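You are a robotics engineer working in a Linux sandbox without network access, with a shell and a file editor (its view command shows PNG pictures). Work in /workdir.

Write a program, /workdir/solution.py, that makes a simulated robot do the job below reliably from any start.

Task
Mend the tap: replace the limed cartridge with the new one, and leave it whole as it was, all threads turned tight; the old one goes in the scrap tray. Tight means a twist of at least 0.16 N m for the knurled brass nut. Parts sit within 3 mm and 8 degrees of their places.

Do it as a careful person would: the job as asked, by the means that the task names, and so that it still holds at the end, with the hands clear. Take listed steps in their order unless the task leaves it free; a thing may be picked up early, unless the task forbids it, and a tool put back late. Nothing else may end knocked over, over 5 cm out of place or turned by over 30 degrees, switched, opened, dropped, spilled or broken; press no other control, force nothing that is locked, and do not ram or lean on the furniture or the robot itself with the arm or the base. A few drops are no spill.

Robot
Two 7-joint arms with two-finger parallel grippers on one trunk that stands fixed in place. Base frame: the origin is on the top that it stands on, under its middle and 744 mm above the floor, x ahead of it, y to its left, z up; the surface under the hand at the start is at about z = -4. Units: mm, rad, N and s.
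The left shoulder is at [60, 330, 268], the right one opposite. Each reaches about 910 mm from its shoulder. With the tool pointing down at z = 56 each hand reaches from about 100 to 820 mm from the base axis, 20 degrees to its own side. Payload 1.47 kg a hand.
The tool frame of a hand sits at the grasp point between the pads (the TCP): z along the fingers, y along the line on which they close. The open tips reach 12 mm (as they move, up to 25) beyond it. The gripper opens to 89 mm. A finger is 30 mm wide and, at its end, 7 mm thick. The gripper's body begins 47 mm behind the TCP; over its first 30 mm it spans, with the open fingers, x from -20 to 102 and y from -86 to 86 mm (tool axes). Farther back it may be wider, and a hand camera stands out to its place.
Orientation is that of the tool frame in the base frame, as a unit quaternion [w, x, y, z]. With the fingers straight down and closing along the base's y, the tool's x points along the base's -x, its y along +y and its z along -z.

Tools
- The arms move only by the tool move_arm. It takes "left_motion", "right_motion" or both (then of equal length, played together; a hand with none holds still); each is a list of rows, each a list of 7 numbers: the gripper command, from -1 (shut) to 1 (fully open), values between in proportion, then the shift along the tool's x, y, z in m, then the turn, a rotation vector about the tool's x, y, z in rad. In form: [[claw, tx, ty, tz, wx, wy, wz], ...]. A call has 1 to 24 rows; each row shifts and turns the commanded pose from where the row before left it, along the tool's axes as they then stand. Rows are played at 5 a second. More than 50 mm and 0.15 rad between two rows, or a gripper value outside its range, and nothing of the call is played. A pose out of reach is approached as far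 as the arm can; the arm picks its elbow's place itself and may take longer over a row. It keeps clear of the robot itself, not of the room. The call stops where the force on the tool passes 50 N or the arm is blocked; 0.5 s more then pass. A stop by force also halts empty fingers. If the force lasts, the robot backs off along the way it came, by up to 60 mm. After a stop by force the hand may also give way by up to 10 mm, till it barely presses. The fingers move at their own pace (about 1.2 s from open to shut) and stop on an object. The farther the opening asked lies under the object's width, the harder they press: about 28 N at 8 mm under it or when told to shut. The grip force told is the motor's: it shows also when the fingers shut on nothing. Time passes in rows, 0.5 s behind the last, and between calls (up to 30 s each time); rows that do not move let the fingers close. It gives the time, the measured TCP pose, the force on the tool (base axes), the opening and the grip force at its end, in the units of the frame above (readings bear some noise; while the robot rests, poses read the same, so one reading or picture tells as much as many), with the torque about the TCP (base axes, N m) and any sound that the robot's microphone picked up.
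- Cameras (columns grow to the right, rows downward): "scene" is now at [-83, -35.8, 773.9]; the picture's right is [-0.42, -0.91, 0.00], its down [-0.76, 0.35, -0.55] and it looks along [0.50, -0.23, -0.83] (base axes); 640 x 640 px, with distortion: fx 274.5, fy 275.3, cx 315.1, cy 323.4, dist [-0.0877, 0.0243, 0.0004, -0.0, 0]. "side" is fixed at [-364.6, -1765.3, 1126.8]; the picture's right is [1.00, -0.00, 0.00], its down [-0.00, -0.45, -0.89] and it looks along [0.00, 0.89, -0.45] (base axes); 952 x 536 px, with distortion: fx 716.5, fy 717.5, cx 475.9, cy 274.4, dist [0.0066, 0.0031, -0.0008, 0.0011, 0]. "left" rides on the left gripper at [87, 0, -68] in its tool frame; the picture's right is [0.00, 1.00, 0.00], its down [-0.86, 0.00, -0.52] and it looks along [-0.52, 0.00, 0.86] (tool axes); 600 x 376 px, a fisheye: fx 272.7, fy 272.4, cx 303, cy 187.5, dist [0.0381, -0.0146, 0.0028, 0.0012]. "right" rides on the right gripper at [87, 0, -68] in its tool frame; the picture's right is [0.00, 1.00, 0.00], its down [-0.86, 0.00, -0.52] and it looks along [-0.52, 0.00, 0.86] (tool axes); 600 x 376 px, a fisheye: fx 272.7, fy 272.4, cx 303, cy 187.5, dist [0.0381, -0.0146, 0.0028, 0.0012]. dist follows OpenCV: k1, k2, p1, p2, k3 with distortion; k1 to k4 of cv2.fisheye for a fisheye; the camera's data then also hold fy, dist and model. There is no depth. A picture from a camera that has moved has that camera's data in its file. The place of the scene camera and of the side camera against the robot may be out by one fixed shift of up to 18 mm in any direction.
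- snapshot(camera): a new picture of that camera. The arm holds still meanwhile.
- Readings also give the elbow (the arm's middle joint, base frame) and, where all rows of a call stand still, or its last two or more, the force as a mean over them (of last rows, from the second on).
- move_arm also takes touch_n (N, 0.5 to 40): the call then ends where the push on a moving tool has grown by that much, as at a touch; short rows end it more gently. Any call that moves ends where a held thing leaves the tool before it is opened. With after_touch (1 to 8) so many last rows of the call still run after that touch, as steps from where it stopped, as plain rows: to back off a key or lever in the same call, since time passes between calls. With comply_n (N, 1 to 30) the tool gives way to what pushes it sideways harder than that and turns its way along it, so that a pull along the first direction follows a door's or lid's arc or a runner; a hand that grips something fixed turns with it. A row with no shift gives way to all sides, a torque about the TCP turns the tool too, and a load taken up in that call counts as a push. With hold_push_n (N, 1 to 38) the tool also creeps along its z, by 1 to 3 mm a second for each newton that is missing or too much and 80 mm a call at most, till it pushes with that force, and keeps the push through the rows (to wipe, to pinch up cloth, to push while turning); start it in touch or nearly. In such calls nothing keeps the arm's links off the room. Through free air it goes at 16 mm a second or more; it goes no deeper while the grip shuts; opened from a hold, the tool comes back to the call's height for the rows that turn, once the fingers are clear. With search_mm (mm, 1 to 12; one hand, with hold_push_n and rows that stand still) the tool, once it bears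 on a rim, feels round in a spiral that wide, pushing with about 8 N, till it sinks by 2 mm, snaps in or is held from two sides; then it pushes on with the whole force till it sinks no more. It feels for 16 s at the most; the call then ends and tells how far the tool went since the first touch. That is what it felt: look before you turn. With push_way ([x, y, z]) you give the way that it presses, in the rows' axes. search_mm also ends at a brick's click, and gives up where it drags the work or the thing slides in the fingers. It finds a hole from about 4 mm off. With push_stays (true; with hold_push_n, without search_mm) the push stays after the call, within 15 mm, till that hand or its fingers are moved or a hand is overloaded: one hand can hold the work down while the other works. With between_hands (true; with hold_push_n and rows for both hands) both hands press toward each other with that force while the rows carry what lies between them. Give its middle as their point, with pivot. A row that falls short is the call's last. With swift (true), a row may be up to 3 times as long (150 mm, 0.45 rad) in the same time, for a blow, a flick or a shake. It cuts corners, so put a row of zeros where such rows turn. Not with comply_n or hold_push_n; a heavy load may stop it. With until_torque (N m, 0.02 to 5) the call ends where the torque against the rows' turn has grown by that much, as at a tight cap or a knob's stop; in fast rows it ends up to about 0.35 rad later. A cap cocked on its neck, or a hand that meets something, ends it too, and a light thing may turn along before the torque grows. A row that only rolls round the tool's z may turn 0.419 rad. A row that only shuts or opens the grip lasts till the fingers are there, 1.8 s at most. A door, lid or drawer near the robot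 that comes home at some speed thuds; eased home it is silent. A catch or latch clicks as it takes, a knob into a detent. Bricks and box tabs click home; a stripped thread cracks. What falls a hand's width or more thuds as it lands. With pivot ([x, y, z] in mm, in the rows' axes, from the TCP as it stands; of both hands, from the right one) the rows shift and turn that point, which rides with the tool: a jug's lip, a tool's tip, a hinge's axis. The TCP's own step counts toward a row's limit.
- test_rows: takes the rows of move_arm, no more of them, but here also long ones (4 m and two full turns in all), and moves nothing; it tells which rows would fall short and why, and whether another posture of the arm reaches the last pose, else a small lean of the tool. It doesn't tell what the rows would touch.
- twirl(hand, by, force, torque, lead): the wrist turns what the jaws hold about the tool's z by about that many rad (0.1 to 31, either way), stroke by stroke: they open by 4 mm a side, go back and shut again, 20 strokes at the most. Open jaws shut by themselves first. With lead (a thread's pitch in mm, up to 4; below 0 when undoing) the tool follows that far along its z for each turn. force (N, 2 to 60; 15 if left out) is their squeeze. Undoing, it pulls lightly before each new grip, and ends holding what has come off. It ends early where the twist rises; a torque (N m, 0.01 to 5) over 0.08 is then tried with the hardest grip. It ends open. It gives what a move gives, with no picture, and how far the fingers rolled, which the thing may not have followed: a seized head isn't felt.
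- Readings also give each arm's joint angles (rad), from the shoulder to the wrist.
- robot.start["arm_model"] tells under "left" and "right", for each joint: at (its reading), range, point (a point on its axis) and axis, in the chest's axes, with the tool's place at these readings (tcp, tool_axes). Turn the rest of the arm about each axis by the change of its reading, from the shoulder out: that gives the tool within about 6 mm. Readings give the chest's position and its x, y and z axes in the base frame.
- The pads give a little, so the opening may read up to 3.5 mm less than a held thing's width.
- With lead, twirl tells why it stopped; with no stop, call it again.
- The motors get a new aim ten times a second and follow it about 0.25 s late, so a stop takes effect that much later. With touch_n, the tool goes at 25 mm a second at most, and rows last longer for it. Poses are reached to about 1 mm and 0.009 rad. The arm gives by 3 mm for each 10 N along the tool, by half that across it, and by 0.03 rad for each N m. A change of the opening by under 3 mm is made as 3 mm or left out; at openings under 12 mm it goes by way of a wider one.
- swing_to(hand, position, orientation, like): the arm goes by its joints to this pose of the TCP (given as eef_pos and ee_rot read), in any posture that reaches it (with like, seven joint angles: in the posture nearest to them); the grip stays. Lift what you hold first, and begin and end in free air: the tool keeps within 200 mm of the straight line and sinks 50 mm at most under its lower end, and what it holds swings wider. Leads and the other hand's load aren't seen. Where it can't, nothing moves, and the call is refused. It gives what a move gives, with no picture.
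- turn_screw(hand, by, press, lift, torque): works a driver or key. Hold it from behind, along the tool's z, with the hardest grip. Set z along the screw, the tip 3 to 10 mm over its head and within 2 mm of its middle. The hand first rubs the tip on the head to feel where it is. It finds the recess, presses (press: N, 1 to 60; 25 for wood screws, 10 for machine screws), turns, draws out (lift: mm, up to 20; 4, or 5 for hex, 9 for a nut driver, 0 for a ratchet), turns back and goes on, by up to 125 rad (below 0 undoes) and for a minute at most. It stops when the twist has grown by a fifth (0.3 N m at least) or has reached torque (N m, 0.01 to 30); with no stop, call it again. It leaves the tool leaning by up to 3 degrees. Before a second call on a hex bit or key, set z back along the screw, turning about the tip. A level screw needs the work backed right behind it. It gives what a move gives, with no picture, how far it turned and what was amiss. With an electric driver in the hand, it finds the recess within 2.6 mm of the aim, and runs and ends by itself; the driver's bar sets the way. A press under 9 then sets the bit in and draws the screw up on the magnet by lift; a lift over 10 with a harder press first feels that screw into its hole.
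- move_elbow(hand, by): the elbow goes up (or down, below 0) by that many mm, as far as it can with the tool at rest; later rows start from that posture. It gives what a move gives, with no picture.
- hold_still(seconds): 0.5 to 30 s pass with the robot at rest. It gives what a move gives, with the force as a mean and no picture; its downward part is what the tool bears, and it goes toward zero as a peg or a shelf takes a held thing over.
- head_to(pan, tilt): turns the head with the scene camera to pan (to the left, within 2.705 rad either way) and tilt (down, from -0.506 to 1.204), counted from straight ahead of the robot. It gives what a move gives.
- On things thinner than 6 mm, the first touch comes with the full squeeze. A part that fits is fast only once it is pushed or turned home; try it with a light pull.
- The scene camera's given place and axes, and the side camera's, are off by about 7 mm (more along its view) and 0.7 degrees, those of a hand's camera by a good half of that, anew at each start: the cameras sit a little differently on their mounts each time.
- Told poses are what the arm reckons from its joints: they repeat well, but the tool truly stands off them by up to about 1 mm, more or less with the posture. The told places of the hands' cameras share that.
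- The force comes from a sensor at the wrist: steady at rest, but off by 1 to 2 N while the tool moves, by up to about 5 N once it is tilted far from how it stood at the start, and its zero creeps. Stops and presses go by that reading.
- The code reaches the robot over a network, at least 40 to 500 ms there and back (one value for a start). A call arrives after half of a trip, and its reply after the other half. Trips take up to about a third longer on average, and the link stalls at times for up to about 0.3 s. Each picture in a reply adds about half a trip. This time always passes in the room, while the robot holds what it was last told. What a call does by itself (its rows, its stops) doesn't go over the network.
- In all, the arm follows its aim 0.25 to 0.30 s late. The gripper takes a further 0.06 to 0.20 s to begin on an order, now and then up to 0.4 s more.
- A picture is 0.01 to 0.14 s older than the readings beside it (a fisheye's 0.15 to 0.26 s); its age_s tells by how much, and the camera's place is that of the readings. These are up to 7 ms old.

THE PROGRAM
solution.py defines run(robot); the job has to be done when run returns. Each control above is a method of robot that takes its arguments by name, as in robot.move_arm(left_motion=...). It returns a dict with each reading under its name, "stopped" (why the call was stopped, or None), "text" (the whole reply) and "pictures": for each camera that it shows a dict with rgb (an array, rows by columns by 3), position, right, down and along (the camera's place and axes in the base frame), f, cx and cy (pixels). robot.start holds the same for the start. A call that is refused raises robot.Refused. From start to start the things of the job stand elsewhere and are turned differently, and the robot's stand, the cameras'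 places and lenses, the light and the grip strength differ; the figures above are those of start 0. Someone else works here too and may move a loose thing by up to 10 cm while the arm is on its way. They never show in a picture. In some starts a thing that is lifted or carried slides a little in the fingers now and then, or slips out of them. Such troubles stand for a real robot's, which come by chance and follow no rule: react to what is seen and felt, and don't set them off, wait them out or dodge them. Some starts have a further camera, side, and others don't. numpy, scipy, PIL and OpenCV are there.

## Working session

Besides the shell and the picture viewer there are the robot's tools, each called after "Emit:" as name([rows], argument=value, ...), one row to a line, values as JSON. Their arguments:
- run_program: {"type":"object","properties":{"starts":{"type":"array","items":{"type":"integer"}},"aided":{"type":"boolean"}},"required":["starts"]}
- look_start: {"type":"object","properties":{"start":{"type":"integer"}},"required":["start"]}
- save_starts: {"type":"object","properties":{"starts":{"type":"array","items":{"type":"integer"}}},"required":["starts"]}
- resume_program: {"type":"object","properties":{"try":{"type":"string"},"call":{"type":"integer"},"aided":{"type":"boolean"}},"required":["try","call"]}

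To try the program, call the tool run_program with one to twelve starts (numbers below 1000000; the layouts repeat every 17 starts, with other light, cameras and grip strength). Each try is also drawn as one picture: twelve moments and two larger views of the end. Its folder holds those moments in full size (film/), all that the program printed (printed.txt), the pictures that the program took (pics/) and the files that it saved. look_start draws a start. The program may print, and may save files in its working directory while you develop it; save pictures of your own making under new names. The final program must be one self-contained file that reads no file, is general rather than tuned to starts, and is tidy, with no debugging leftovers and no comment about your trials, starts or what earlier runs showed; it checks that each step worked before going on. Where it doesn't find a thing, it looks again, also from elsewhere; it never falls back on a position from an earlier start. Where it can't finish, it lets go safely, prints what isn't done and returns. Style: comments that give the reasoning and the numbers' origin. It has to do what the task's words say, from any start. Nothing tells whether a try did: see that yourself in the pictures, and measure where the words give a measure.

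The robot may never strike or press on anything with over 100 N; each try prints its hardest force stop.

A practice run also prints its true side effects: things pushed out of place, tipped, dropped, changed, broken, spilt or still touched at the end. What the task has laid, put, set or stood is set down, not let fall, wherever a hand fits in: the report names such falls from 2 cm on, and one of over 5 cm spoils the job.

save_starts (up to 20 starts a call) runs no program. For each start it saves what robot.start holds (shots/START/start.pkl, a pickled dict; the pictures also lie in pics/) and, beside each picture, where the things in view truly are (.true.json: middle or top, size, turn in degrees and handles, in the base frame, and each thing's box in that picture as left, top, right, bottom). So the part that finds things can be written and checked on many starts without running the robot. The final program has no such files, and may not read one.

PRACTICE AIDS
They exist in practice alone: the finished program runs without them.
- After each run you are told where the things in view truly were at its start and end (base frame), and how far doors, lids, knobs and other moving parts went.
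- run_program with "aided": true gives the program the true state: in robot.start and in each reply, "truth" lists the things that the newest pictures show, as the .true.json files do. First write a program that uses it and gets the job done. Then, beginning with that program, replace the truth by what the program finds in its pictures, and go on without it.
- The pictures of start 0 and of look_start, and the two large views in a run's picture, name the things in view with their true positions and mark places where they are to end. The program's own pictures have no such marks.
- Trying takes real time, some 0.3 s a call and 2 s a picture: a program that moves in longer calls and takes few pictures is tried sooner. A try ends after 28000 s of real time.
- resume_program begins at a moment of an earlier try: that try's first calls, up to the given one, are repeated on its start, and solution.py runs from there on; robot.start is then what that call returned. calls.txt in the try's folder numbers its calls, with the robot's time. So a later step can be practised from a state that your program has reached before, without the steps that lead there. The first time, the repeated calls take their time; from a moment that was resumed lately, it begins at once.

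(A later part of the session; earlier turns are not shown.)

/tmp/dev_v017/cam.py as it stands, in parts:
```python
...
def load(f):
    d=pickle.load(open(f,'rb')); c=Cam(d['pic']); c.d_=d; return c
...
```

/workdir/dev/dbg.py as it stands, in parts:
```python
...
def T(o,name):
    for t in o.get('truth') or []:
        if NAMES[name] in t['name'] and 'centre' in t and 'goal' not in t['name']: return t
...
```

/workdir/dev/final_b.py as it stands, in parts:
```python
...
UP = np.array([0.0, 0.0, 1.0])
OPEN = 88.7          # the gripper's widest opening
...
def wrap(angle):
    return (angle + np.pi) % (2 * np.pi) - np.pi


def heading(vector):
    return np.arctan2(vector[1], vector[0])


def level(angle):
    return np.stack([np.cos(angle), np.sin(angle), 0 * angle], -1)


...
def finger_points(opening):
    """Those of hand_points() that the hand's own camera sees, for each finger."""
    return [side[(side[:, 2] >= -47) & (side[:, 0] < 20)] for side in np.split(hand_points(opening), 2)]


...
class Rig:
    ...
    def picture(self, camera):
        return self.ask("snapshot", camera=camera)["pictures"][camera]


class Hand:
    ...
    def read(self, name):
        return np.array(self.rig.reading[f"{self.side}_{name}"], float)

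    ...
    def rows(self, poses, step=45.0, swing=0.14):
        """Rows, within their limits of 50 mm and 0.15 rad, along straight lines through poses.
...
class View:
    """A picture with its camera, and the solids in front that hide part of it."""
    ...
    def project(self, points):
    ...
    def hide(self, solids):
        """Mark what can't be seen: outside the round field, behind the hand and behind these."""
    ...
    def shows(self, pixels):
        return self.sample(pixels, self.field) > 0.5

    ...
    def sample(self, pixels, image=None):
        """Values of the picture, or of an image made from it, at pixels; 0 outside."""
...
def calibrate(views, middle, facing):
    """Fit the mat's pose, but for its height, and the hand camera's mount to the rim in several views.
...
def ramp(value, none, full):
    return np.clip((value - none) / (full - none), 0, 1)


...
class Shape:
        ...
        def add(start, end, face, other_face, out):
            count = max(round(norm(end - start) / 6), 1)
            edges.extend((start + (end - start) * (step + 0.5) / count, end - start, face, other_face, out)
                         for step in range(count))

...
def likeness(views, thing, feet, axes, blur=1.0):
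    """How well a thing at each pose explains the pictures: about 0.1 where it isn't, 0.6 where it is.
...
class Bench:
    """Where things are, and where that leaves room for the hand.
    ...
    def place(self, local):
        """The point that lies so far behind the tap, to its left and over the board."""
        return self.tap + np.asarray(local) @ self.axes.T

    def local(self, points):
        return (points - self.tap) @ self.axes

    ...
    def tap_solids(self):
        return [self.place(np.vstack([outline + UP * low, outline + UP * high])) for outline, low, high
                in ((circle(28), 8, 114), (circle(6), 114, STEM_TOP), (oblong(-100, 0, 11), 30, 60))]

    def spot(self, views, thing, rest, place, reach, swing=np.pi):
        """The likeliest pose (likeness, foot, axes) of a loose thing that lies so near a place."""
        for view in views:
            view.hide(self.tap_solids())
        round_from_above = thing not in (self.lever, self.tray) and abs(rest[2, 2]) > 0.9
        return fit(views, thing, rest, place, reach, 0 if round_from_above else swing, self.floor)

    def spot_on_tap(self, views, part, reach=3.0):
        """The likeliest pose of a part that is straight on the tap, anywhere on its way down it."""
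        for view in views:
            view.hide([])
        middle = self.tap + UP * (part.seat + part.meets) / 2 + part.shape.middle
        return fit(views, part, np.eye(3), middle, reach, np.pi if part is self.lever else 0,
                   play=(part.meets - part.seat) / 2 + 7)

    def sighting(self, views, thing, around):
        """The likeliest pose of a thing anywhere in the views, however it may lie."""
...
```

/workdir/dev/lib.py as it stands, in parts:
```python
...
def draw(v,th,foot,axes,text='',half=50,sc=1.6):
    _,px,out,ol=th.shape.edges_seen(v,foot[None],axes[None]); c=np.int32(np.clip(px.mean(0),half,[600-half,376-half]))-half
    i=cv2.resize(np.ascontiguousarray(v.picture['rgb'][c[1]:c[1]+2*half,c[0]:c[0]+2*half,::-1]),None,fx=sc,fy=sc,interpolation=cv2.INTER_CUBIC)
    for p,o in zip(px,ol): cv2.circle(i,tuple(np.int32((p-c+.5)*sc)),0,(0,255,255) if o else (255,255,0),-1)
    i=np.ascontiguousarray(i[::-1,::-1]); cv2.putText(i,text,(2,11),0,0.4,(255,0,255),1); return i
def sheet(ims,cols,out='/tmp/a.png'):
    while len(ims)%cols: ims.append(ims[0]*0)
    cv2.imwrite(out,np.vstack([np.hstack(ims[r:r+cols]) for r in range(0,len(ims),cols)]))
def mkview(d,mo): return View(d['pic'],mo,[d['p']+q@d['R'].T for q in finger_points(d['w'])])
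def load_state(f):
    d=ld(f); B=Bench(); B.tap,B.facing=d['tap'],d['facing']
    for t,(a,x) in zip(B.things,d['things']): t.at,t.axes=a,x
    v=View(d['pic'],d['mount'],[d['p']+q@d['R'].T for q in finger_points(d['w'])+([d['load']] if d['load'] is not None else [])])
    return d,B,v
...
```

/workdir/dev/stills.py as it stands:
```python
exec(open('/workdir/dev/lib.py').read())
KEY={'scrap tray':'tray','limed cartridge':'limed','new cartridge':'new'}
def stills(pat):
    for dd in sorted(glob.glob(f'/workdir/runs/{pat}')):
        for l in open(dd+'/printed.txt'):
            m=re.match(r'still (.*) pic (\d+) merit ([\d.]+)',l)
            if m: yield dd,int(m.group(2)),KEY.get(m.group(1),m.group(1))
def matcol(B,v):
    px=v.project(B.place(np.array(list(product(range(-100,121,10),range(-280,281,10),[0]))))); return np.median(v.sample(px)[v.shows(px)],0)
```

```bash
cd /workdir && cat dev/lib.py; cat > dev/rp.py <<'E'
# replay helpers for unaided runs (png + json)
exec(open('/workdir/dev/lib.py').read())
import json
def pic(f):
    p=json.load(open(f[:-4]+'.json')); p['rgb']=cv2.imread(f)[:,:,::-1].copy(); return p
def uview(f,mount=np.zeros(6),w=OPEN):
    p=pic(f); C=np.array([p[n] for n in('right','down','along')]).T
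    M=np.array([[0,1,0],[-0.857,0,-0.515],[-0.515,0,0.857]]).T; R=C@M.T; pos=np.array(p['position'])-R@[87,0,-68]
    v=View(p,mount,[pos+q@R.T for q in finger_points(w)]); v.hand=pos; return v
def ubench(run,tap,yaw):
    fs=[f for f in sorted(glob.glob(f'/workdir/runs/{run}/pics/*t.png')) if '/000' not in f]
    B=Bench(); B.bare=[uview(f) for f in fs[:5]]; B.facing=np.radians(yaw+90); tap=np.array(tap,float)
    _,_,mount,n=calibrate(B.bare,tap+level(B.facing)*10,B.facing); B.tap=tap
    return B,mount
E
cat > /tmp/a.py <<'E'
exec(open('/workdir/dev/rp.py').read())
for run,tap,yaw,sets in (('039_start215',[358,-177,5],-82,[(436,438,440,442),(444,446,449,451)]),('039_start212',[268,-191,6],-91,[(44,46,49,51),(54,56,59,61),(64,66,68,71)])):
    B,m=ubench(run,tap,yaw)
    for s in sets:
        V=[uview(f'runs/{run}/pics/{i:03d}_right.png',m) for i in s]
        mer,foot,ax=B.sighting(V,B.lever,V[0].hand); print(run,s,round(mer,2),foot.round(),B.local(foot).round(),np.degrees(np.arccos(ax[2,2])).round(), 'straight',B.spot_on_tap(V,B.lever)[:2])
E
python /tmp/a.py
```

```text
import glob,pickle,re,time,json,os
for f in ('p0','p1a','p1b','p2'):
    if os.path.exists(f'/workdir/dev/{f}.py'): exec(open(f'/workdir/dev/{f}.py').read())
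exec(open('/workdir/dev/dbg.py').read())
np.set_printoptions(suppress=True,linewidth=200,precision=2)
def ld(f): return pickle.load(open(f,'rb'))
def start_truth(s):
    tr=[]
    for f in glob.glob(f'/workdir/shots/{s}/**/*.true.json',recursive=True):
        j=json.load(open(f)); tr+=j if isinstance(j,list) else j.get('things',[])
    return {'truth':tr}
def draw(v,th,foot,axes,text='',half=50,sc=1.6):
    _,px,out,ol=th.shape.edges_seen(v,foot[None],axes[None]); c=np.int32(np.clip(px.mean(0),half,[600-half,376-half]))-half
    i=cv2.resize(np.ascontiguousarray(v.picture['rgb'][c[1]:c[1]+2*half,c[0]:c[0]+2*half,::-1]),None,fx=sc,fy=sc,interpolation=cv2.INTER_CUBIC)
    for p,o in zip(px,ol): cv2.circle(i,tuple(np.int32((p-c+.5)*sc)),0,(0,255,255) if o else (255,255,0),-1)
    i=np.ascontiguousarray(i[::-1,::-1]); cv2.putText(i,text,(2,11),0,0.4,(255,0,255),1); return i
def sheet(ims,cols,out='/tmp/a.png'):
    while len(ims)%cols: ims.append(ims[0]*0)
    cv2.imwrite(out,np.vstack([np.hstack(ims[r:r+cols]) for r in range(0,len(ims),cols)]))
def mkview(d,mo): return View(d['pic'],mo,[d['p']+q@d['R'].T for q in finger_points(d['w'])])
def load_state(f):
    d=ld(f); B=Bench(); B.tap,B.facing=d['tap'],d['facing']
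    for t,(a,x) in zip(B.things,d['things']): t.at,t.axes=a,x
    v=View(d['pic'],d['mount'],[d['p']+q@d['R'].T for q in finger_points(d['w'])+([d['load']] if d['load'] is not None else [])])
    return d,B,v
def masked(v): return np.ascontiguousarray(np.uint8(v.picture['rgb'][:,:,::-1]*(0.7+.3*v.field[...,None])+[60,0,0]*(1-v.field[...,None])))
def pic(f):
    j=json.load(open(f[:-4]+'.json')); j['rgb']=cv2.imread(f)[:,:,::-1]; return j
def unaided(dd,z):
    fs=[f for f in sorted(glob.glob(f'/workdir/runs/{dd}/pics/*.png')) if not f.split('/')[-1].startswith('000')]
    B=Bench(); _,B.tap,B.facing=find_mat([View(pic(fs[0]))]); B.tap[2]=z
    B.bare=[View(pic(f)) for f in fs[1:6]]
    B.tap,fa,mo,_=calibrate(B.bare,B.tap,B.facing); m,at,ax=B.spot_on_tap(B.bare,B.lever,15); B.tap[:2]=at[:2]; B.facing=fa if np.cos(heading(ax[:,0])-fa)<0 else fa+np.pi
    return B,{int(f.split('/')[-1][:3]):View(pic(f),mo) for f in fs[1:]}
039_start215 (436, 438, 440, 442) 0.41 [ 359. -179.  125.] [  1.  -2. 120.] 0.0 straight (np.float64(0.41216862943051447), array([ 358.89, -178.73,  124.53]))
039_start215 (444, 446, 449, 451) 0.58 [137. 285.   9.] [-154.  488.    4.] 90.0 straight (np.float64(0.5754002538301046), array([ 358.74, -178.88,  121.69]))
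039_start212 (44, 46, 49, 51) 0.42 [43. 36. 32.] [-229.  223.   26.] 130.0 straight (np.float64(0.24552525532330502), array([ 280.45, -195.07,  119.47]))
039_start212 (54, 56, 59, 61) 0.48 [25. 24.  8.] [-247.  210.    2.] 119.0 straight (np.float64(0.257891061527306), array([ 264.26, -195.53,  118.5 ]))
039_start212 (64, 66, 68, 71) 0.47 [328. -86.  22.] [ 58. 106.  16.] 90.0 straight (np.float64(0.2680051221286256), array([ 277.95, -187.86,  118.5 ]))
```

```bash
cd /workdir && cat > /tmp/b.py <<'E'
exec(open('/workdir/dev/stills.py').read())
seen_=set(); rows=[]
for dd,n,k in stills('0[234]*'):
    s=dd.split('start')[1]
    if k!='lever' or s in seen_ or not os.path.exists(f'{dd}/{n:03d}.pkl'): continue
    try: d,B,v=load_state(f'{dd}/{n:03d}.pkl')
    except Exception as e: continue
    if B.lever.at is None: continue
    m,foot,ax=B.spot([v],B.lever,B.lever.axes,B.lever.middle,8,0.3)
    t=T(d,'lever')
    if not t or norm(foot+ax@[29.5,0,12.5]-t['centre'])>5: continue
    seen_.add(s)
    raw=cv2.GaussianBlur(np.float32(v.picture['rgb']),(0,0),.7)
    px=v.project(B.place(np.array(list(product(range(-100,121,10),range(-280,281,10),[0]))))); mat=np.median(v.sample(px,raw)[v.shows(px)],0)
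    top=np.array([[x,y,23.5] for x in range(-10,72,3) for y in (-4,0,4)]); lv=np.median(v.sample(v.project(foot+top@ax.T),raw),0)
    r,g,b=np.moveaxis(cv2.blur(raw,(7,7))+8,-1,0)
    rows.append((np.percentile(r/g,2),s,m,mat,lv))
for p,s,m,mat,lv in sorted(rows,key=lambda r:r[0]):
    f=lambda c:np.log([(c[0]+8)/(c[1]+8),(c[2]+8)/(c[1]+8),(c[1]+8)/84])
    print(f'{s:>6} p2 {p:.2f} merit {m:.2f}',mat.round(),lv.round(),f(mat),f(lv))
E
python /tmp/b.py
```

```text
   212 p2 0.45 merit 0.32 [46. 69. 61.] [17. 29. 35.] [-0.36 -0.1  -0.09] [-0.38  0.14 -0.82]
    35 p2 0.58 merit 0.59 [53. 74. 72.] [26. 31. 38.] [-0.3  -0.03 -0.02] [-0.15  0.16 -0.76]
    22 p2 0.59 merit 0.61 [53. 77. 72.] [38. 45. 50.] [-0.33 -0.07  0.01] [-0.13  0.09 -0.46]
    45 p2 0.59 merit 0.59 [53. 75. 74.] [15. 23. 32.] [-0.31 -0.01 -0.01] [-0.29  0.26 -0.99]
     3 p2 0.60 merit 0.69 [39. 62. 58.] [11. 16. 18.] [-0.4  -0.07 -0.18] [-0.23  0.11 -1.27]
  5002 p2 0.61 merit 0.72 [56. 77. 75.] [26. 29. 34.] [-0.29 -0.03  0.02] [-0.07  0.13 -0.82]
    23 p2 0.62 merit 0.68 [56. 70. 57.] [12. 13. 12.] [-0.19 -0.18 -0.08] [-0.04 -0.04 -1.38]
    19 p2 0.63 merit 0.66 [55. 73. 77.] [13. 18. 27.] [-0.25  0.05 -0.03] [-0.24  0.29 -1.17]
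    47 p2 0.64 merit 0.64 [53. 74. 69.] [14. 18. 17.] [-0.3  -0.07 -0.02] [-0.17 -0.02 -1.18]
    30 p2 0.65 merit 0.65 [ 83. 106. 109.] [13. 16. 29.] [-0.22  0.02  0.31] [-0.14  0.41 -1.24]
    27 p2 0.66 merit 0.65 [63. 87. 83.] [17. 19. 22.] [-0.3  -0.04  0.12] [-0.09  0.12 -1.14]
    12 p2 0.66 merit 0.67 [65. 80. 71.] [20. 19. 20.] [-0.18 -0.11  0.04] [ 0.07  0.06 -1.15]
    29 p2 0.67 merit 0.74 [56. 72. 67.] [17. 19. 19.] [-0.24 -0.07 -0.04] [-0.07 -0.01 -1.14]
  5001 p2 0.67 merit 0.66 [55. 74. 71.] [18. 17. 22.] [-0.26 -0.03 -0.03] [ 0.03  0.18 -1.2 ]
     7 p2 0.67 merit 0.71 [63. 81. 72.] [27. 27. 27.] [-0.22 -0.11  0.06] [ 0.   -0.01 -0.87]
    28 p2 0.68 merit 0.68 [49. 59. 54.] [14. 12. 10.] [-0.16 -0.08 -0.23] [ 0.1  -0.1  -1.43]
   109 p2 0.68 merit 0.74 [69. 92. 85.] [34. 35. 36.] [-0.26 -0.07  0.17] [-0.04  0.03 -0.66]
    32 p2 0.68 merit 0.67 [59. 82. 76.] [43. 44. 46.] [-0.29 -0.06  0.07] [-0.02  0.03 -0.48]
    48 p2 0.70 merit 0.67 [54. 65. 68.] [25. 27. 33.] [-0.17  0.04 -0.14] [-0.04  0.17 -0.89]
    38 p2 0.70 merit 0.73 [64. 78. 74.] [14. 15. 20.] [-0.18 -0.04  0.02] [-0.05  0.18 -1.28]
   213 p2 0.70 merit 0.67 [60. 70. 61.] [15.  9. 10.] [-0.14 -0.13 -0.07] [ 0.28  0.02 -1.58]
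    20 p2 0.70 merit 0.65 [62. 82. 76.] [19. 20. 23.] [-0.25 -0.07  0.07] [-0.06  0.09 -1.09]
     1 p2 0.71 merit 0.73 [68. 85. 87.] [32. 35. 42.] [-0.21  0.02  0.1 ] [-0.07  0.15 -0.67]
     5 p2 0.71 merit 0.73 [68. 83. 84.] [47. 48. 59.] [-0.17  0.02  0.08] [-0.02  0.17 -0.4 ]
    39 p2 0.72 merit 0.64 [49. 60. 62.] [36. 36. 40.] [-0.18  0.03 -0.21] [-0.    0.1  -0.65]
     9 p2 0.72 merit 0.62 [66. 85. 83.] [75. 75. 80.] [-0.23 -0.02  0.1 ] [ 0.    0.06 -0.01]
    31 p2 0.72 merit 0.71 [66. 78. 74.] [31. 33. 36.] [-0.15 -0.04  0.02] [-0.04  0.07 -0.71]
    26 p2 0.72 merit 0.71 [66. 83. 79.] [28. 30. 32.] [-0.21 -0.05  0.08] [-0.05  0.06 -0.8 ]
  5022 p2 0.74 merit 0.72 [ 81. 105. 106.] [45. 46. 56.] [-0.24  0.01  0.3 ] [-0.03  0.17 -0.43]
    21 p2 0.74 merit 0.73 [78. 88. 91.] [30. 29. 37.] [-0.11  0.03  0.14] [ 0.04  0.19 -0.83]
    40 p2 0.74 merit 0.68 [52. 61. 54.] [17. 13. 13.] [-0.14 -0.12 -0.19] [ 0.2   0.03 -1.4 ]
    36 p2 0.75 merit 0.71 [ 93. 100.  99.] [25. 23. 28.] [-0.07 -0.01  0.25] [ 0.04  0.14 -0.99]
    25 p2 0.76 merit 0.74 [72. 88. 84.] [26. 25. 29.] [-0.18 -0.04  0.13] [ 0.03  0.11 -0.94]
    18 p2 0.76 merit 0.72 [81. 96. 94.] [32. 32. 34.] [-0.15 -0.02  0.21] [-0.01  0.04 -0.73]
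   215 p2 0.77 merit 0.69 [83. 98. 96.] [30. 31. 36.] [-0.15 -0.02  0.23] [-0.03  0.11 -0.76]
    17 p2 0.77 merit 0.62 [72. 76. 71.] [64. 56. 57.] [-0.05 -0.07 -0.  ] [ 0.12  0.02 -0.27]
 58203 p2 0.78 merit 0.76 [85. 98. 84.] [29. 24. 22.] [-0.14 -0.14  0.23] [ 0.14 -0.05 -0.97]
   123 p2 0.78 merit 0.71 [70. 84. 70.] [36. 32. 30.] [-0.16 -0.16  0.09] [ 0.1  -0.03 -0.75]
  5005 p2 0.80 merit 0.70 [ 83. 100.  99.] [40. 39. 44.] [-0.17 -0.    0.25] [ 0.03  0.1  -0.59]
```

```bash
cd /workdir && cat > /tmp/a.py <<'E'
exec(open('/workdir/dev/rp.py').read())
ims=[]
for run,tap,yaw,sets in (('039_start215',[358,-177,5],-82,[(432,),(436,438,440,442),(444,446,449,451)]),('039_start58203',[303,-129,5],-98,[(458,),(462,465,467,469),(499,),(503,505,507,509),(704,),(708,710,712,714),(745,)])):
    B,m=ubench(run,tap,yaw)
    mer,foot,ax=B.spot_on_tap(B.bare,B.lever); print(run,'bare',round(mer,2),B.local(foot),np.degrees(wrap(heading(ax[:,0])-B.facing-np.pi)).round(1))
    for s in sets:
        V=[uview(f'runs/{run}/pics/{i:03d}_right.png',m) for i in s]
        mer,foot,ax=B.spot_on_tap(V,B.lever); print(s,round(mer,2),B.local(foot),np.degrees(wrap(heading(ax[:,0])-B.facing-np.pi)).round(1))
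        ims.append(draw(V[0],B.lever,foot,ax,str(s[0]),100,1.2))
        if len(s)>1:
            mer,foot,ax=B.sighting(V,B.lever,V[0].hand); print('   sighting',round(mer,2),B.local(foot),np.degrees(wrap(heading(ax[:,0])-B.facing-np.pi)).round(1),np.degrees(np.arccos(ax[2,2])).round())
sheet(ims,5)
E
python /tmp/a.py
```

```text
039_start215 bare 0.57 [ -0.17   0.05 116.78] -0.6
(432,) 0.74 [  2.49  -1.87 120.73] -4.8
(436, 438, 440, 442) 0.41 [  0.64  -1.84 119.53] -4.9
   sighting 0.41 [  0.64  -1.84 119.53] -4.9 0.0
(444, 446, 449, 451) 0.58 [  0.47  -1.97 116.69] -2.4
   sighting 0.58 [-154.38  488.2     3.78] -2.9 90.0
039_start58203 bare 0.45 [ -2.72   2.45 118.48] 0.8
(458,) 0.57 [ -2.97   2.27 118.01] 3.7
(462, 465, 467, 469) 0.45 [ -0.19   1.23 122.71] 2.9
   sighting 0.45 [ -0.19   1.23 122.71] 2.9 0.0
(499,) 0.61 [ -4.49   2.18 116.05] -5.7
(503, 505, 507, 509) 0.44 [ -0.88   1.4  122.34] -5.2
   sighting 0.44 [ -0.88   1.4  122.34] -5.2 0.0
(704,) 0.56 [  0.89   2.14 121.21] 3.9
(708, 710, 712, 714) 0.43 [ -0.09   1.84 122.45] 4.1
   sighting 0.43 [ -0.09   1.84 122.45] 4.1 nan
(745,) 0.56 [ -0.97   1.72 119.68] -0.1/tmp/a.py:11: RuntimeWarning: invalid value encountered in arccos
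  mer,foot,ax=B.sighting(V,B.lever,V[0].hand); print('   sighting',round(mer,2),B.local(foot),np.degrees(wrap(heading(ax[:,0])-B.facing-np.pi)).round(1),np.degrees(np.arccos(ax[2,2])).round())
```

View /tmp/a.png

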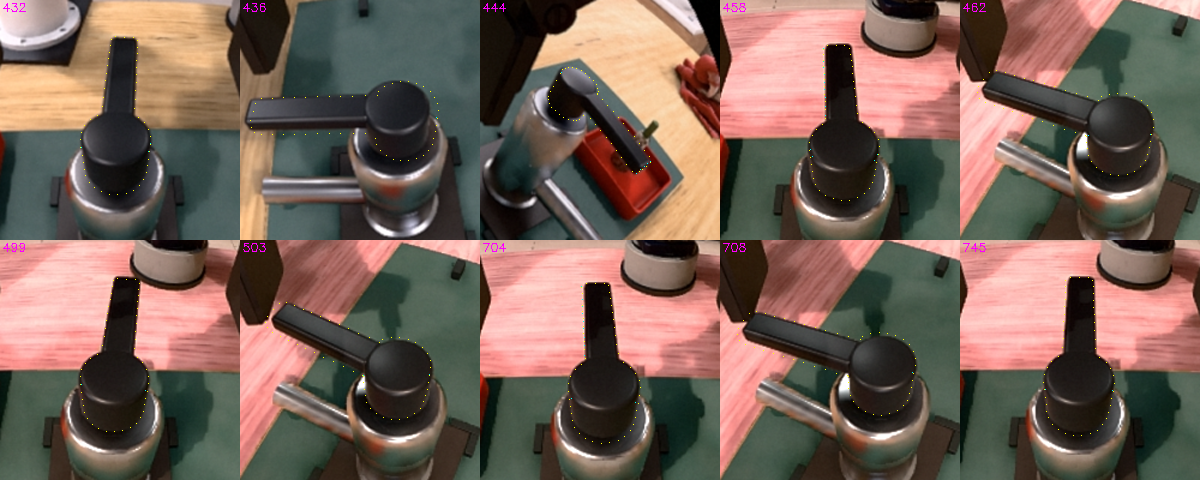

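```bash
cd /workdir && grep -h "^CAL" -A1 runs/0[34]*/printed.txt | grep -oE "\] [0-9]{3} 0\.[0-9]{2}" | awk '{printf "%s ", $3}'; echo; cat > /tmp/c.py <<'E'
import sys
exec(open('/workdir/dev/lib.py').read())
K={'limed cartridge':'limed','new cartridge':'new','scrap tray':'tray'}
import collections; R=collections.defaultdict(list)
for d0 in sorted(glob.glob('/workdir/runs/02[678]_start*')+glob.glob('/workdir/runs/0[34]*_start*')):
    last=None
    for l in open(d0+'/printed.txt'):
        m=re.match(r'SIGHT (.*) pic (\d+) merit (\S+)',l)
        if not m or int(m[2])<8 or m[1]=='scrap tray' or not os.path.exists(f'{d0}/{int(m[2]):03d}.pkl'): continue
        a=int(m[2]); S=[load_state(f'{d0}/{i:03d}.pkl') for i in range(a-3,a+1)]; d,B,_=S[-1]; part=getattr(B,K.get(m[1],m[1]))
        t=next((T(s[0],m[1]) for s in S if T(s[0],m[1])),None)
        key=(m[1],t and t['centre'])
        if key==last or not t: continue
        last=key
        mer,foot,ax=B.spot_on_tap([s[2] for s in S],part)
        on=t['centre'][2]>B.tap[2]+70
        R[m[1],on].append(round(mer,2) if not on or t['tilt']<8 else -round(mer,2))
for k in sorted(R): print(k,len(R[k]),np.sort(R[k])[-12:] if not k[1] else np.sort(R[k]))
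E
time python /tmp/c.py
```

```text
0.52 0.52 0.53 0.53 0.55 0.55 0.49 0.49 0.47 0.47 0.57 0.57 0.57 0.57 0.53 0.53 0.57 0.57 0.54 0.54 0.55 0.55 0.60 0.60 0.56 0.56 0.56 0.56 0.53 0.53 0.52 0.52 0.54 0.54 0.42 0.42 0.63 0.63 0.49 0.49 
('cover', np.False_) 27 [0.28 0.29 0.29 0.3  0.3  0.31 0.31 0.31 0.32 0.32 0.35 0.38]
('cover', np.True_) 5 [-0.35 -0.25 -0.23  0.5   0.54]
('lever', np.False_) 54 [0.28 0.28 0.29 0.29 0.29 0.29 0.3  0.3  0.31 0.31 0.32 0.32]
('limed cartridge', np.False_) 24 [0.29 0.3  0.31 0.31 0.31 0.31 0.32 0.32 0.33 0.36 0.37 0.38]
('limed cartridge', np.True_) 2 [-0.36 -0.35]
('new cartridge', np.False_) 38 [0.23 0.23 0.23 0.23 0.23 0.24 0.24 0.25 0.25 0.26 0.26 0.28]
('new cartridge', np.True_) 3 [-0.42 -0.4  -0.33]
('nut', np.False_) 21 [0.28 0.29 0.29 0.29 0.3  0.3  0.3  0.3  0.3  0.31 0.32 0.33]
('nut', np.True_) 2 [0.66 0.68]
('ring', np.False_) 20 [0.23 0.24 0.24 0.25 0.25 0.26 0.26 0.27 0.27 0.27 0.28 0.31]
('ring', np.True_) 6 [0.57 0.58 0.6  0.62 0.63 0.65]
real	2m10.134s
user	3m45.882s
sys	0m4.136s
```

```bash
cd /workdir && cat > /tmp/d.py <<'E'
exec(open('/workdir/dev/lib.py').read())
ims=[];done=set();errs=[]
for d0 in sorted(glob.glob('/workdir/runs/02[678]_start*')+glob.glob('/workdir/runs/0[34]*_start*')):
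    f=d0+'/007.pkl'; s=d0.split('start')[1]
    if not os.path.exists(f) or s in done: continue
    d,B,_=load_state(f); t=T(d,'lever')
    if d['load'] is None or B.lever.at is not None or not t or d['w']<25: continue
    done.add(s); v=mkview(d,d['mount']); B.tap=d['p']-UP*(B.lever.seat+B.lever.hold+1)
    mer,foot,ax=B.spot_on_tap([v],B.lever)
    e=np.degrees(wrap(heading(ax[:,0])-np.radians(t['yaw']-90))); errs.append((s,round(mer,2),round(e,1),round(float(ax[:,0]@d['R'][:,0]))))
    if len(ims)<4 and (len(ims)<2 or errs[-1][3]!=errs[0][3]) or s=='212': ims.append(draw(v,B.lever,foot,ax,s,187,0.65))
print([(s,float(m),float(e),k) for s,m,e,k in errs]); sheet(ims,5,'/tmp/b.png')
E
python /tmp/d.py
```

```text
[('24', 0.54, 2.3, 1), ('25', 0.52, 1.4, -1), ('29', 0.76, -0.4, -1), ('30', 0.57, -0.9, -1), ('31', 0.62, -0.9, -1), ('32', 0.61, 0.3, -1), ('1', 0.6, 1.3, -1), ('12', 0.51, 0.3, -1), ('15', 0.51, -0.6, -1), ('4', 0.69, 0.3, -1), ('10', 0.47, 0.8, -1), ('16', 0.59, 1.3, -1), ('5', 0.62, 0.9, -1), ('8', 0.61, -0.3, -1), ('9', 0.68, 0.3, -1), ('35', 0.64, 1.1, -1), ('36', 0.46, -1.9, -1), ('38', 0.54, -79.5, 0), ('39', 0.52, -0.3, -1), ('40', 0.42, 91.3, 0), ('45', 0.6, 0.7, -1), ('47', 0.64, -1.2, -1), ('48', 0.57, 1.8, -1), ('109', 0.56, 0.1, 1), ('123', 0.58, -1.4, 1), ('5001', 0.61, 0.8, -1), ('5002', 0.57, -2.2, 1), ('5005', 0.51, 69.4, 0), ('5022', 0.49, -85.1, 0), ('212', 0.72, -0.2, -1), ('213', 0.41, 88.5, 0), ('215', 0.61, 0.1, -1), ('58203', 0.42, 1.1, -1)]
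```

View /tmp/b.png

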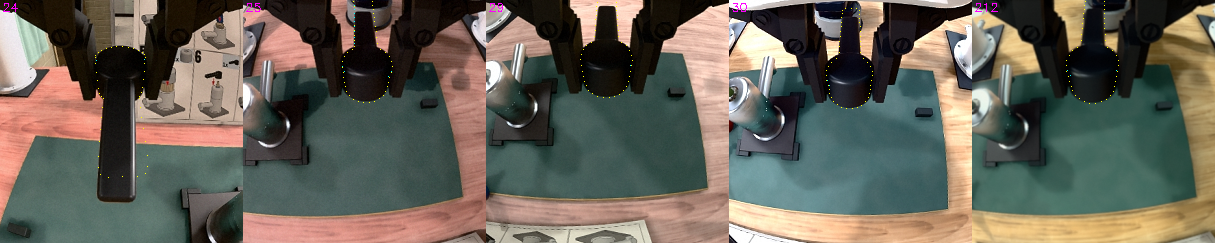

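```bash
cd /workdir && cat > /tmp/e.py <<'E'
exec(open('/workdir/dev/lib.py').read())
rows={}
for d0 in sorted(glob.glob('/workdir/runs/0[1234]*_start*')):
    s=d0.split('start')[1]
    fs=[f for f in sorted(glob.glob(d0+'/pics/*t.png')) if '/000' not in f][:5]
    if len(fs)<5 or s in rows: continue
    v=[]
    for f in fs:
        im=np.float32(cv2.imread(f)[:,:,::-1]); r,g,b=np.moveaxis(cv2.blur(im,(7,7))+8,-1,0)
        q=r/g; m=q<np.percentile(q,10); dark=(g<np.percentile(g[:,100:500],3)); dark[:,:100]=0; dark[:,500:]=0
        v.append([np.percentile(q,2),np.percentile(q,10),np.median((b/g)[m]),np.median(g[m]),*np.median(im[dark],0)])
    rows[s]=np.median(v,0)
L=sorted(rows.items(),key=lambda kv:kv[1][0]); print(len(L))
for s,v in L[:9]+L[len(L)//2:len(L)//2+2]+L[-5:]: print(s,v)
A=np.array([v for s,v in L]); print(A.mean(0),A.std(0),A.min(0),A.max(0))
E
python /tmp/e.py; grep -hE "^(still|SIGHT)" runs/040_start212/printed.txt | grep -v lever | cut -c1-60
```

```text
87
212 [ 0.52  0.64  0.9  84.12  9.    4.    2.  ]
31417 [ 0.55  0.63  1.02 71.02  7.    3.    3.  ]
123457 [ 0.55  0.73  0.89 52.86  9.    3.    1.  ]
205 [  0.56   0.67   0.94 100.67  13.     4.     3.  ]
207 [ 0.56  0.65  0.98 75.03  7.    3.    1.  ]
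35 [ 0.56  0.63  0.97 79.16  7.    2.    2.  ]
202 [ 0.58  0.65  0.81 80.82 11.    6.    1.  ]
102 [ 0.58  0.67  0.94 87.36 12.    4.    3.  ]
0 [ 0.58  0.72  0.85 47.41 11.    4.    1.  ]
4 [ 0.66  0.74  0.94 81.2  11.    4.    1.  ]
116 [ 0.67  0.78  0.85 83.33 16.    5.    4.  ]
211 [  0.78   0.82   0.96 106.29  11.     6.     2.  ]
123 [ 0.79  0.84  0.84 82.18 13.    4.    1.  ]
58203 [ 0.79  0.84  0.85 96.   21.    6.    2.  ]
5005 [  0.81   0.83   0.99 112.31  17.     6.     3.  ]
17 [ 0.81  0.88  0.93 85.65 24.    7.    3.  ]
[ 0.67  0.74  0.94 78.81 11.08  4.69  1.82] [ 0.07  0.05  0.06 11.68  3.71  1.61  1.16] [ 0.52  0.63  0.81 47.41  4.    2.    0.  ] [  0.81   0.88   1.08 114.35  24.    11.     7.  ]
SIGHT scrap tray pic 6 merit 0.76 [214.9, -355.1, 5.9] tilt 
SIGHT new cartridge pic 6 merit 0.68 [388.1, -303.5, 5.9] ti
still scrap tray pic 19 merit 0.78 [213.8, -354.6, 5.9] tilt
still scrap tray pic 20 merit 0.78 [213.3, -354.5, 5.9] tilt
still limed cartridge pic 20 merit 0.72 [208.1, -353.7, 9.9]
still new cartridge pic 21 merit 0.65 [388.7, -304.5, 5.9] t
still new cartridge pic 22 merit 0.58 [389.5, -304.7, 5.9] t
still ring pic 23 merit 0.85 [323.8, -432.1, 6.0] tilt 0 err
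still ring pic 24 merit 0.06 [332.3, -433.9, 6.0] tilt 0 err
SIGHT ring pic 28 merit 0.81 [359.4, -349.3, 5.9] tilt 0 err
SIGHT ring pic 32 merit 0.80 [360.0, -349.3, 5.9] tilt 0 err
still ring pic 33 merit 0.82 [359.8, -350.7, 5.9] tilt 0 err
still ring pic 34 merit 0.68 [360.2, -349.6, 5.9] tilt 0 err
still nut pic 35 merit 0.72 [190.7, -69.9, 6.0] tilt 0 err [
still nut pic 36 merit 0.53 [190.6, -69.8, 6.0] tilt 0 err [
still cover pic 37 merit 0.69 [332.2, 47.8, 6.1] tilt 0 err 
still cover pic 38 merit 0.49 [332.2, 47.5, 6.1] tilt 0 err 
```

```bash
cd /workdir && cat > /tmp/f.py <<'E'
exec(open('/workdir/dev/stills.py').read())
import collections
cnt=collections.Counter(); D=[]
for dd,n,k in stills('0[234]*'):
    s=dd.split('start')[1]
    if cnt[s,k]>=2 or not os.path.exists(f'{dd}/{n:03d}.pkl'): continue
    try: d,B,v=load_state(f'{dd}/{n:03d}.pkl')
    except Exception: continue
    th=getattr(B,k); t=T(d,th.name)
    if th.at is None or not t: continue
    m,foot,ax=B.spot([v],th,th.axes,th.middle,8,0.3)
    if norm(foot+ax@[29.5*(k=='lever'),0,th.height/2]-t['centre'])>6: continue
    cnt[s,k]+=1; D.append((s,k,f'{dd}/{n:03d}.pkl',foot,ax))
pickle.dump(D,open('/tmp/D.pkl','wb')); print(len(D))
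E
time python /tmp/f.py
cat > /tmp/g.py <<'E'
import sys
exec(open('/workdir/dev/lib.py').read())
import collections
D=pickle.load(open('/tmp/D.pkl','rb')); B=Bench(); tm0=tint_map
def run(name,lo,up,tm=None,only=None):
    global tint_map
    tint_map=tm or tm0; R=collections.defaultdict(list)
    for s,k,f,foot,ax in D:
        if only and k not in only: continue
        d,B_,v=load_state(f); v.hide(B_.tap_solids()); raw=cv2.GaussianBlur(np.float32(v.picture['rgb']),(0,0),.7)
        for j,gain in enumerate(([1,1,1],[.88,1,1],[1.12,1,1],[.8,.8,.8],[1.25,1.25,1.25])):
            v.rgb=np.minimum(raw*np.float32(gain),255); v.tints={}
            r,g,_=np.moveaxis(cv2.blur(v.rgb,(7,7))+8,-1,0); p=np.percentile((r/g)[::2,::2],2)
            v.rgb[...,0]*=np.clip(np.clip(p,lo,.74)/p,.82,up)
            R[k,j].append(likeness([v],getattr(B,k),foot[None],ax[None])[0])
    print(name)
    for k in sorted({k for k,j in R}): print(f'  {k:6}',' | '.join('%.2f %.2f %.2f'%tuple(np.percentile(R[k,j],[0,5,50])) for j in range(5)),flush=True)
if __name__=='__main__' and len(sys.argv)==1:
    run('now',0,1); run('two-sided .62',.62,1.25)
E
time python /tmp/g.py
```

```text
543
now
  cover  0.30 0.48 0.64 | 0.23 0.38 0.59 | 0.27 0.35 0.58 | 0.25 0.42 0.61 | 0.32 0.52 0.65
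  lever  0.32 0.57 0.66 | 0.21 0.47 0.65 | 0.38 0.41 0.65 | 0.39 0.44 0.64 | 0.24 0.52 0.66
  limed  0.59 0.63 0.73 | 0.50 0.56 0.69 | 0.59 0.63 0.74 | 0.51 0.56 0.68 | 0.63 0.67 0.77
  new    0.42 0.51 0.71 | 0.44 0.56 0.72 | 0.39 0.49 0.70 | 0.39 0.47 0.68 | 0.39 0.53 0.74
  nut    0.35 0.44 0.71 | 0.29 0.39 0.68 | 0.35 0.46 0.72 | 0.33 0.42 0.69 | 0.37 0.45 0.73
  ring   0.54 0.59 0.77 | 0.44 0.51 0.78 | 0.62 0.63 0.76 | 0.51 0.56 0.75 | 0.57 0.61 0.78
  tray   0.72 0.74 0.79 | 0.70 0.73 0.77 | 0.68 0.72 0.79 | 0.70 0.71 0.77 | 0.73 0.76 0.81
two-sided .62
  cover  0.30 0.41 0.63 | 0.37 0.48 0.62 | 0.18 0.33 0.57 | 0.27 0.39 0.61 | 0.32 0.43 0.65
  lever  0.45 0.54 0.67 | 0.43 0.52 0.66 | 0.37 0.40 0.65 | 0.35 0.43 0.64 | 0.47 0.51 0.66
  limed  0.59 0.63 0.73 | 0.59 0.61 0.71 | 0.59 0.63 0.74 | 0.51 0.56 0.68 | 0.63 0.67 0.77
  new    0.40 0.50 0.71 | 0.40 0.51 0.71 | 0.38 0.48 0.70 | 0.37 0.47 0.68 | 0.37 0.53 0.74
  nut    0.36 0.44 0.71 | 0.35 0.44 0.70 | 0.37 0.45 0.72 | 0.34 0.42 0.69 | 0.37 0.47 0.73
  ring   0.59 0.64 0.75 | 0.49 0.61 0.76 | 0.64 0.65 0.75 | 0.56 0.61 0.74 | 0.57 0.66 0.77
  tray   0.70 0.73 0.79 | 0.72 0.74 0.79 | 0.68 0.71 0.79 | 0.70 0.71 0.77 | 0.69 0.75 0.81
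real	0m43.187s
user	1m10.575s
sys	0m2.012s

real	1m4.487s
user	0m46.758s
sys	0m17.848s
```

```bash
cd /workdir && cat > /tmp/h.py <<'E'
import sys; sys.argv.append('x')
exec(open('/tmp/g.py').read())
def mk(a,lo,hi,g0=0.35,g1=-0.1):
    def tm(rgb,t):
        if t!='black': return tm0(rgb,t)
        red, green, blue = np.moveaxis(np.log((rgb + 8) / 84), -1, 0); warm=red-green
        return np.float32(ramp(warm-a*green,lo,hi)*ramp(green,g0,g1)*ramp(warm,.5,.3))
    return tm
run('lo .57',.57,1.25,only=('cover','lever'))
for p in ((.3,-.2,.1),(.3,-.2,.2),(.45,-.2,.1),(.45,-.15,.15),(.45,-.2,.25),(.6,-.15,.25),(.6,-.05,.3)): run(str(p),.57,1.25,mk(*p),('lever',))
E
time python /tmp/h.py
```

```text
lo .57
  cover  0.30 0.47 0.64 | 0.37 0.49 0.61 | 0.27 0.35 0.57 | 0.26 0.42 0.61 | 0.32 0.47 0.65
  lever  0.52 0.55 0.66 | 0.43 0.52 0.65 | 0.38 0.41 0.65 | 0.39 0.45 0.64 | 0.47 0.54 0.66
(0.3, -0.2, 0.1)
  lever  0.43 0.49 0.63 | 0.33 0.43 0.60 | 0.45 0.49 0.64 | 0.47 0.52 0.63 | 0.38 0.43 0.62
(0.3, -0.2, 0.2)
  lever  0.37 0.44 0.60 | 0.30 0.38 0.57 | 0.41 0.49 0.61 | 0.40 0.47 0.60 | 0.34 0.39 0.58
(0.45, -0.2, 0.1)
  lever  0.45 0.55 0.67 | 0.48 0.51 0.67 | 0.31 0.41 0.64 | 0.31 0.38 0.59 | 0.48 0.52 0.68
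(0.45, -0.15, 0.15)
  lever  0.52 0.53 0.67 | 0.42 0.47 0.65 | 0.39 0.49 0.67 | 0.38 0.46 0.64 | 0.43 0.47 0.66
(0.45, -0.2, 0.25)
  lever  0.47 0.50 0.63 | 0.40 0.45 0.62 | 0.39 0.50 0.63 | 0.40 0.47 0.61 | 0.41 0.44 0.63
(0.6, -0.15, 0.25)
  lever  0.41 0.52 0.67 | 0.45 0.51 0.65 | 0.30 0.43 0.65 | 0.29 0.37 0.59 | 0.45 0.50 0.67
(0.6, -0.05, 0.3)
  lever  0.47 0.52 0.66 | 0.39 0.47 0.63 | 0.39 0.53 0.68 | 0.36 0.47 0.63 | 0.38 0.44 0.64
real	0m28.601s
user	0m25.008s
sys	0m3.726s
```

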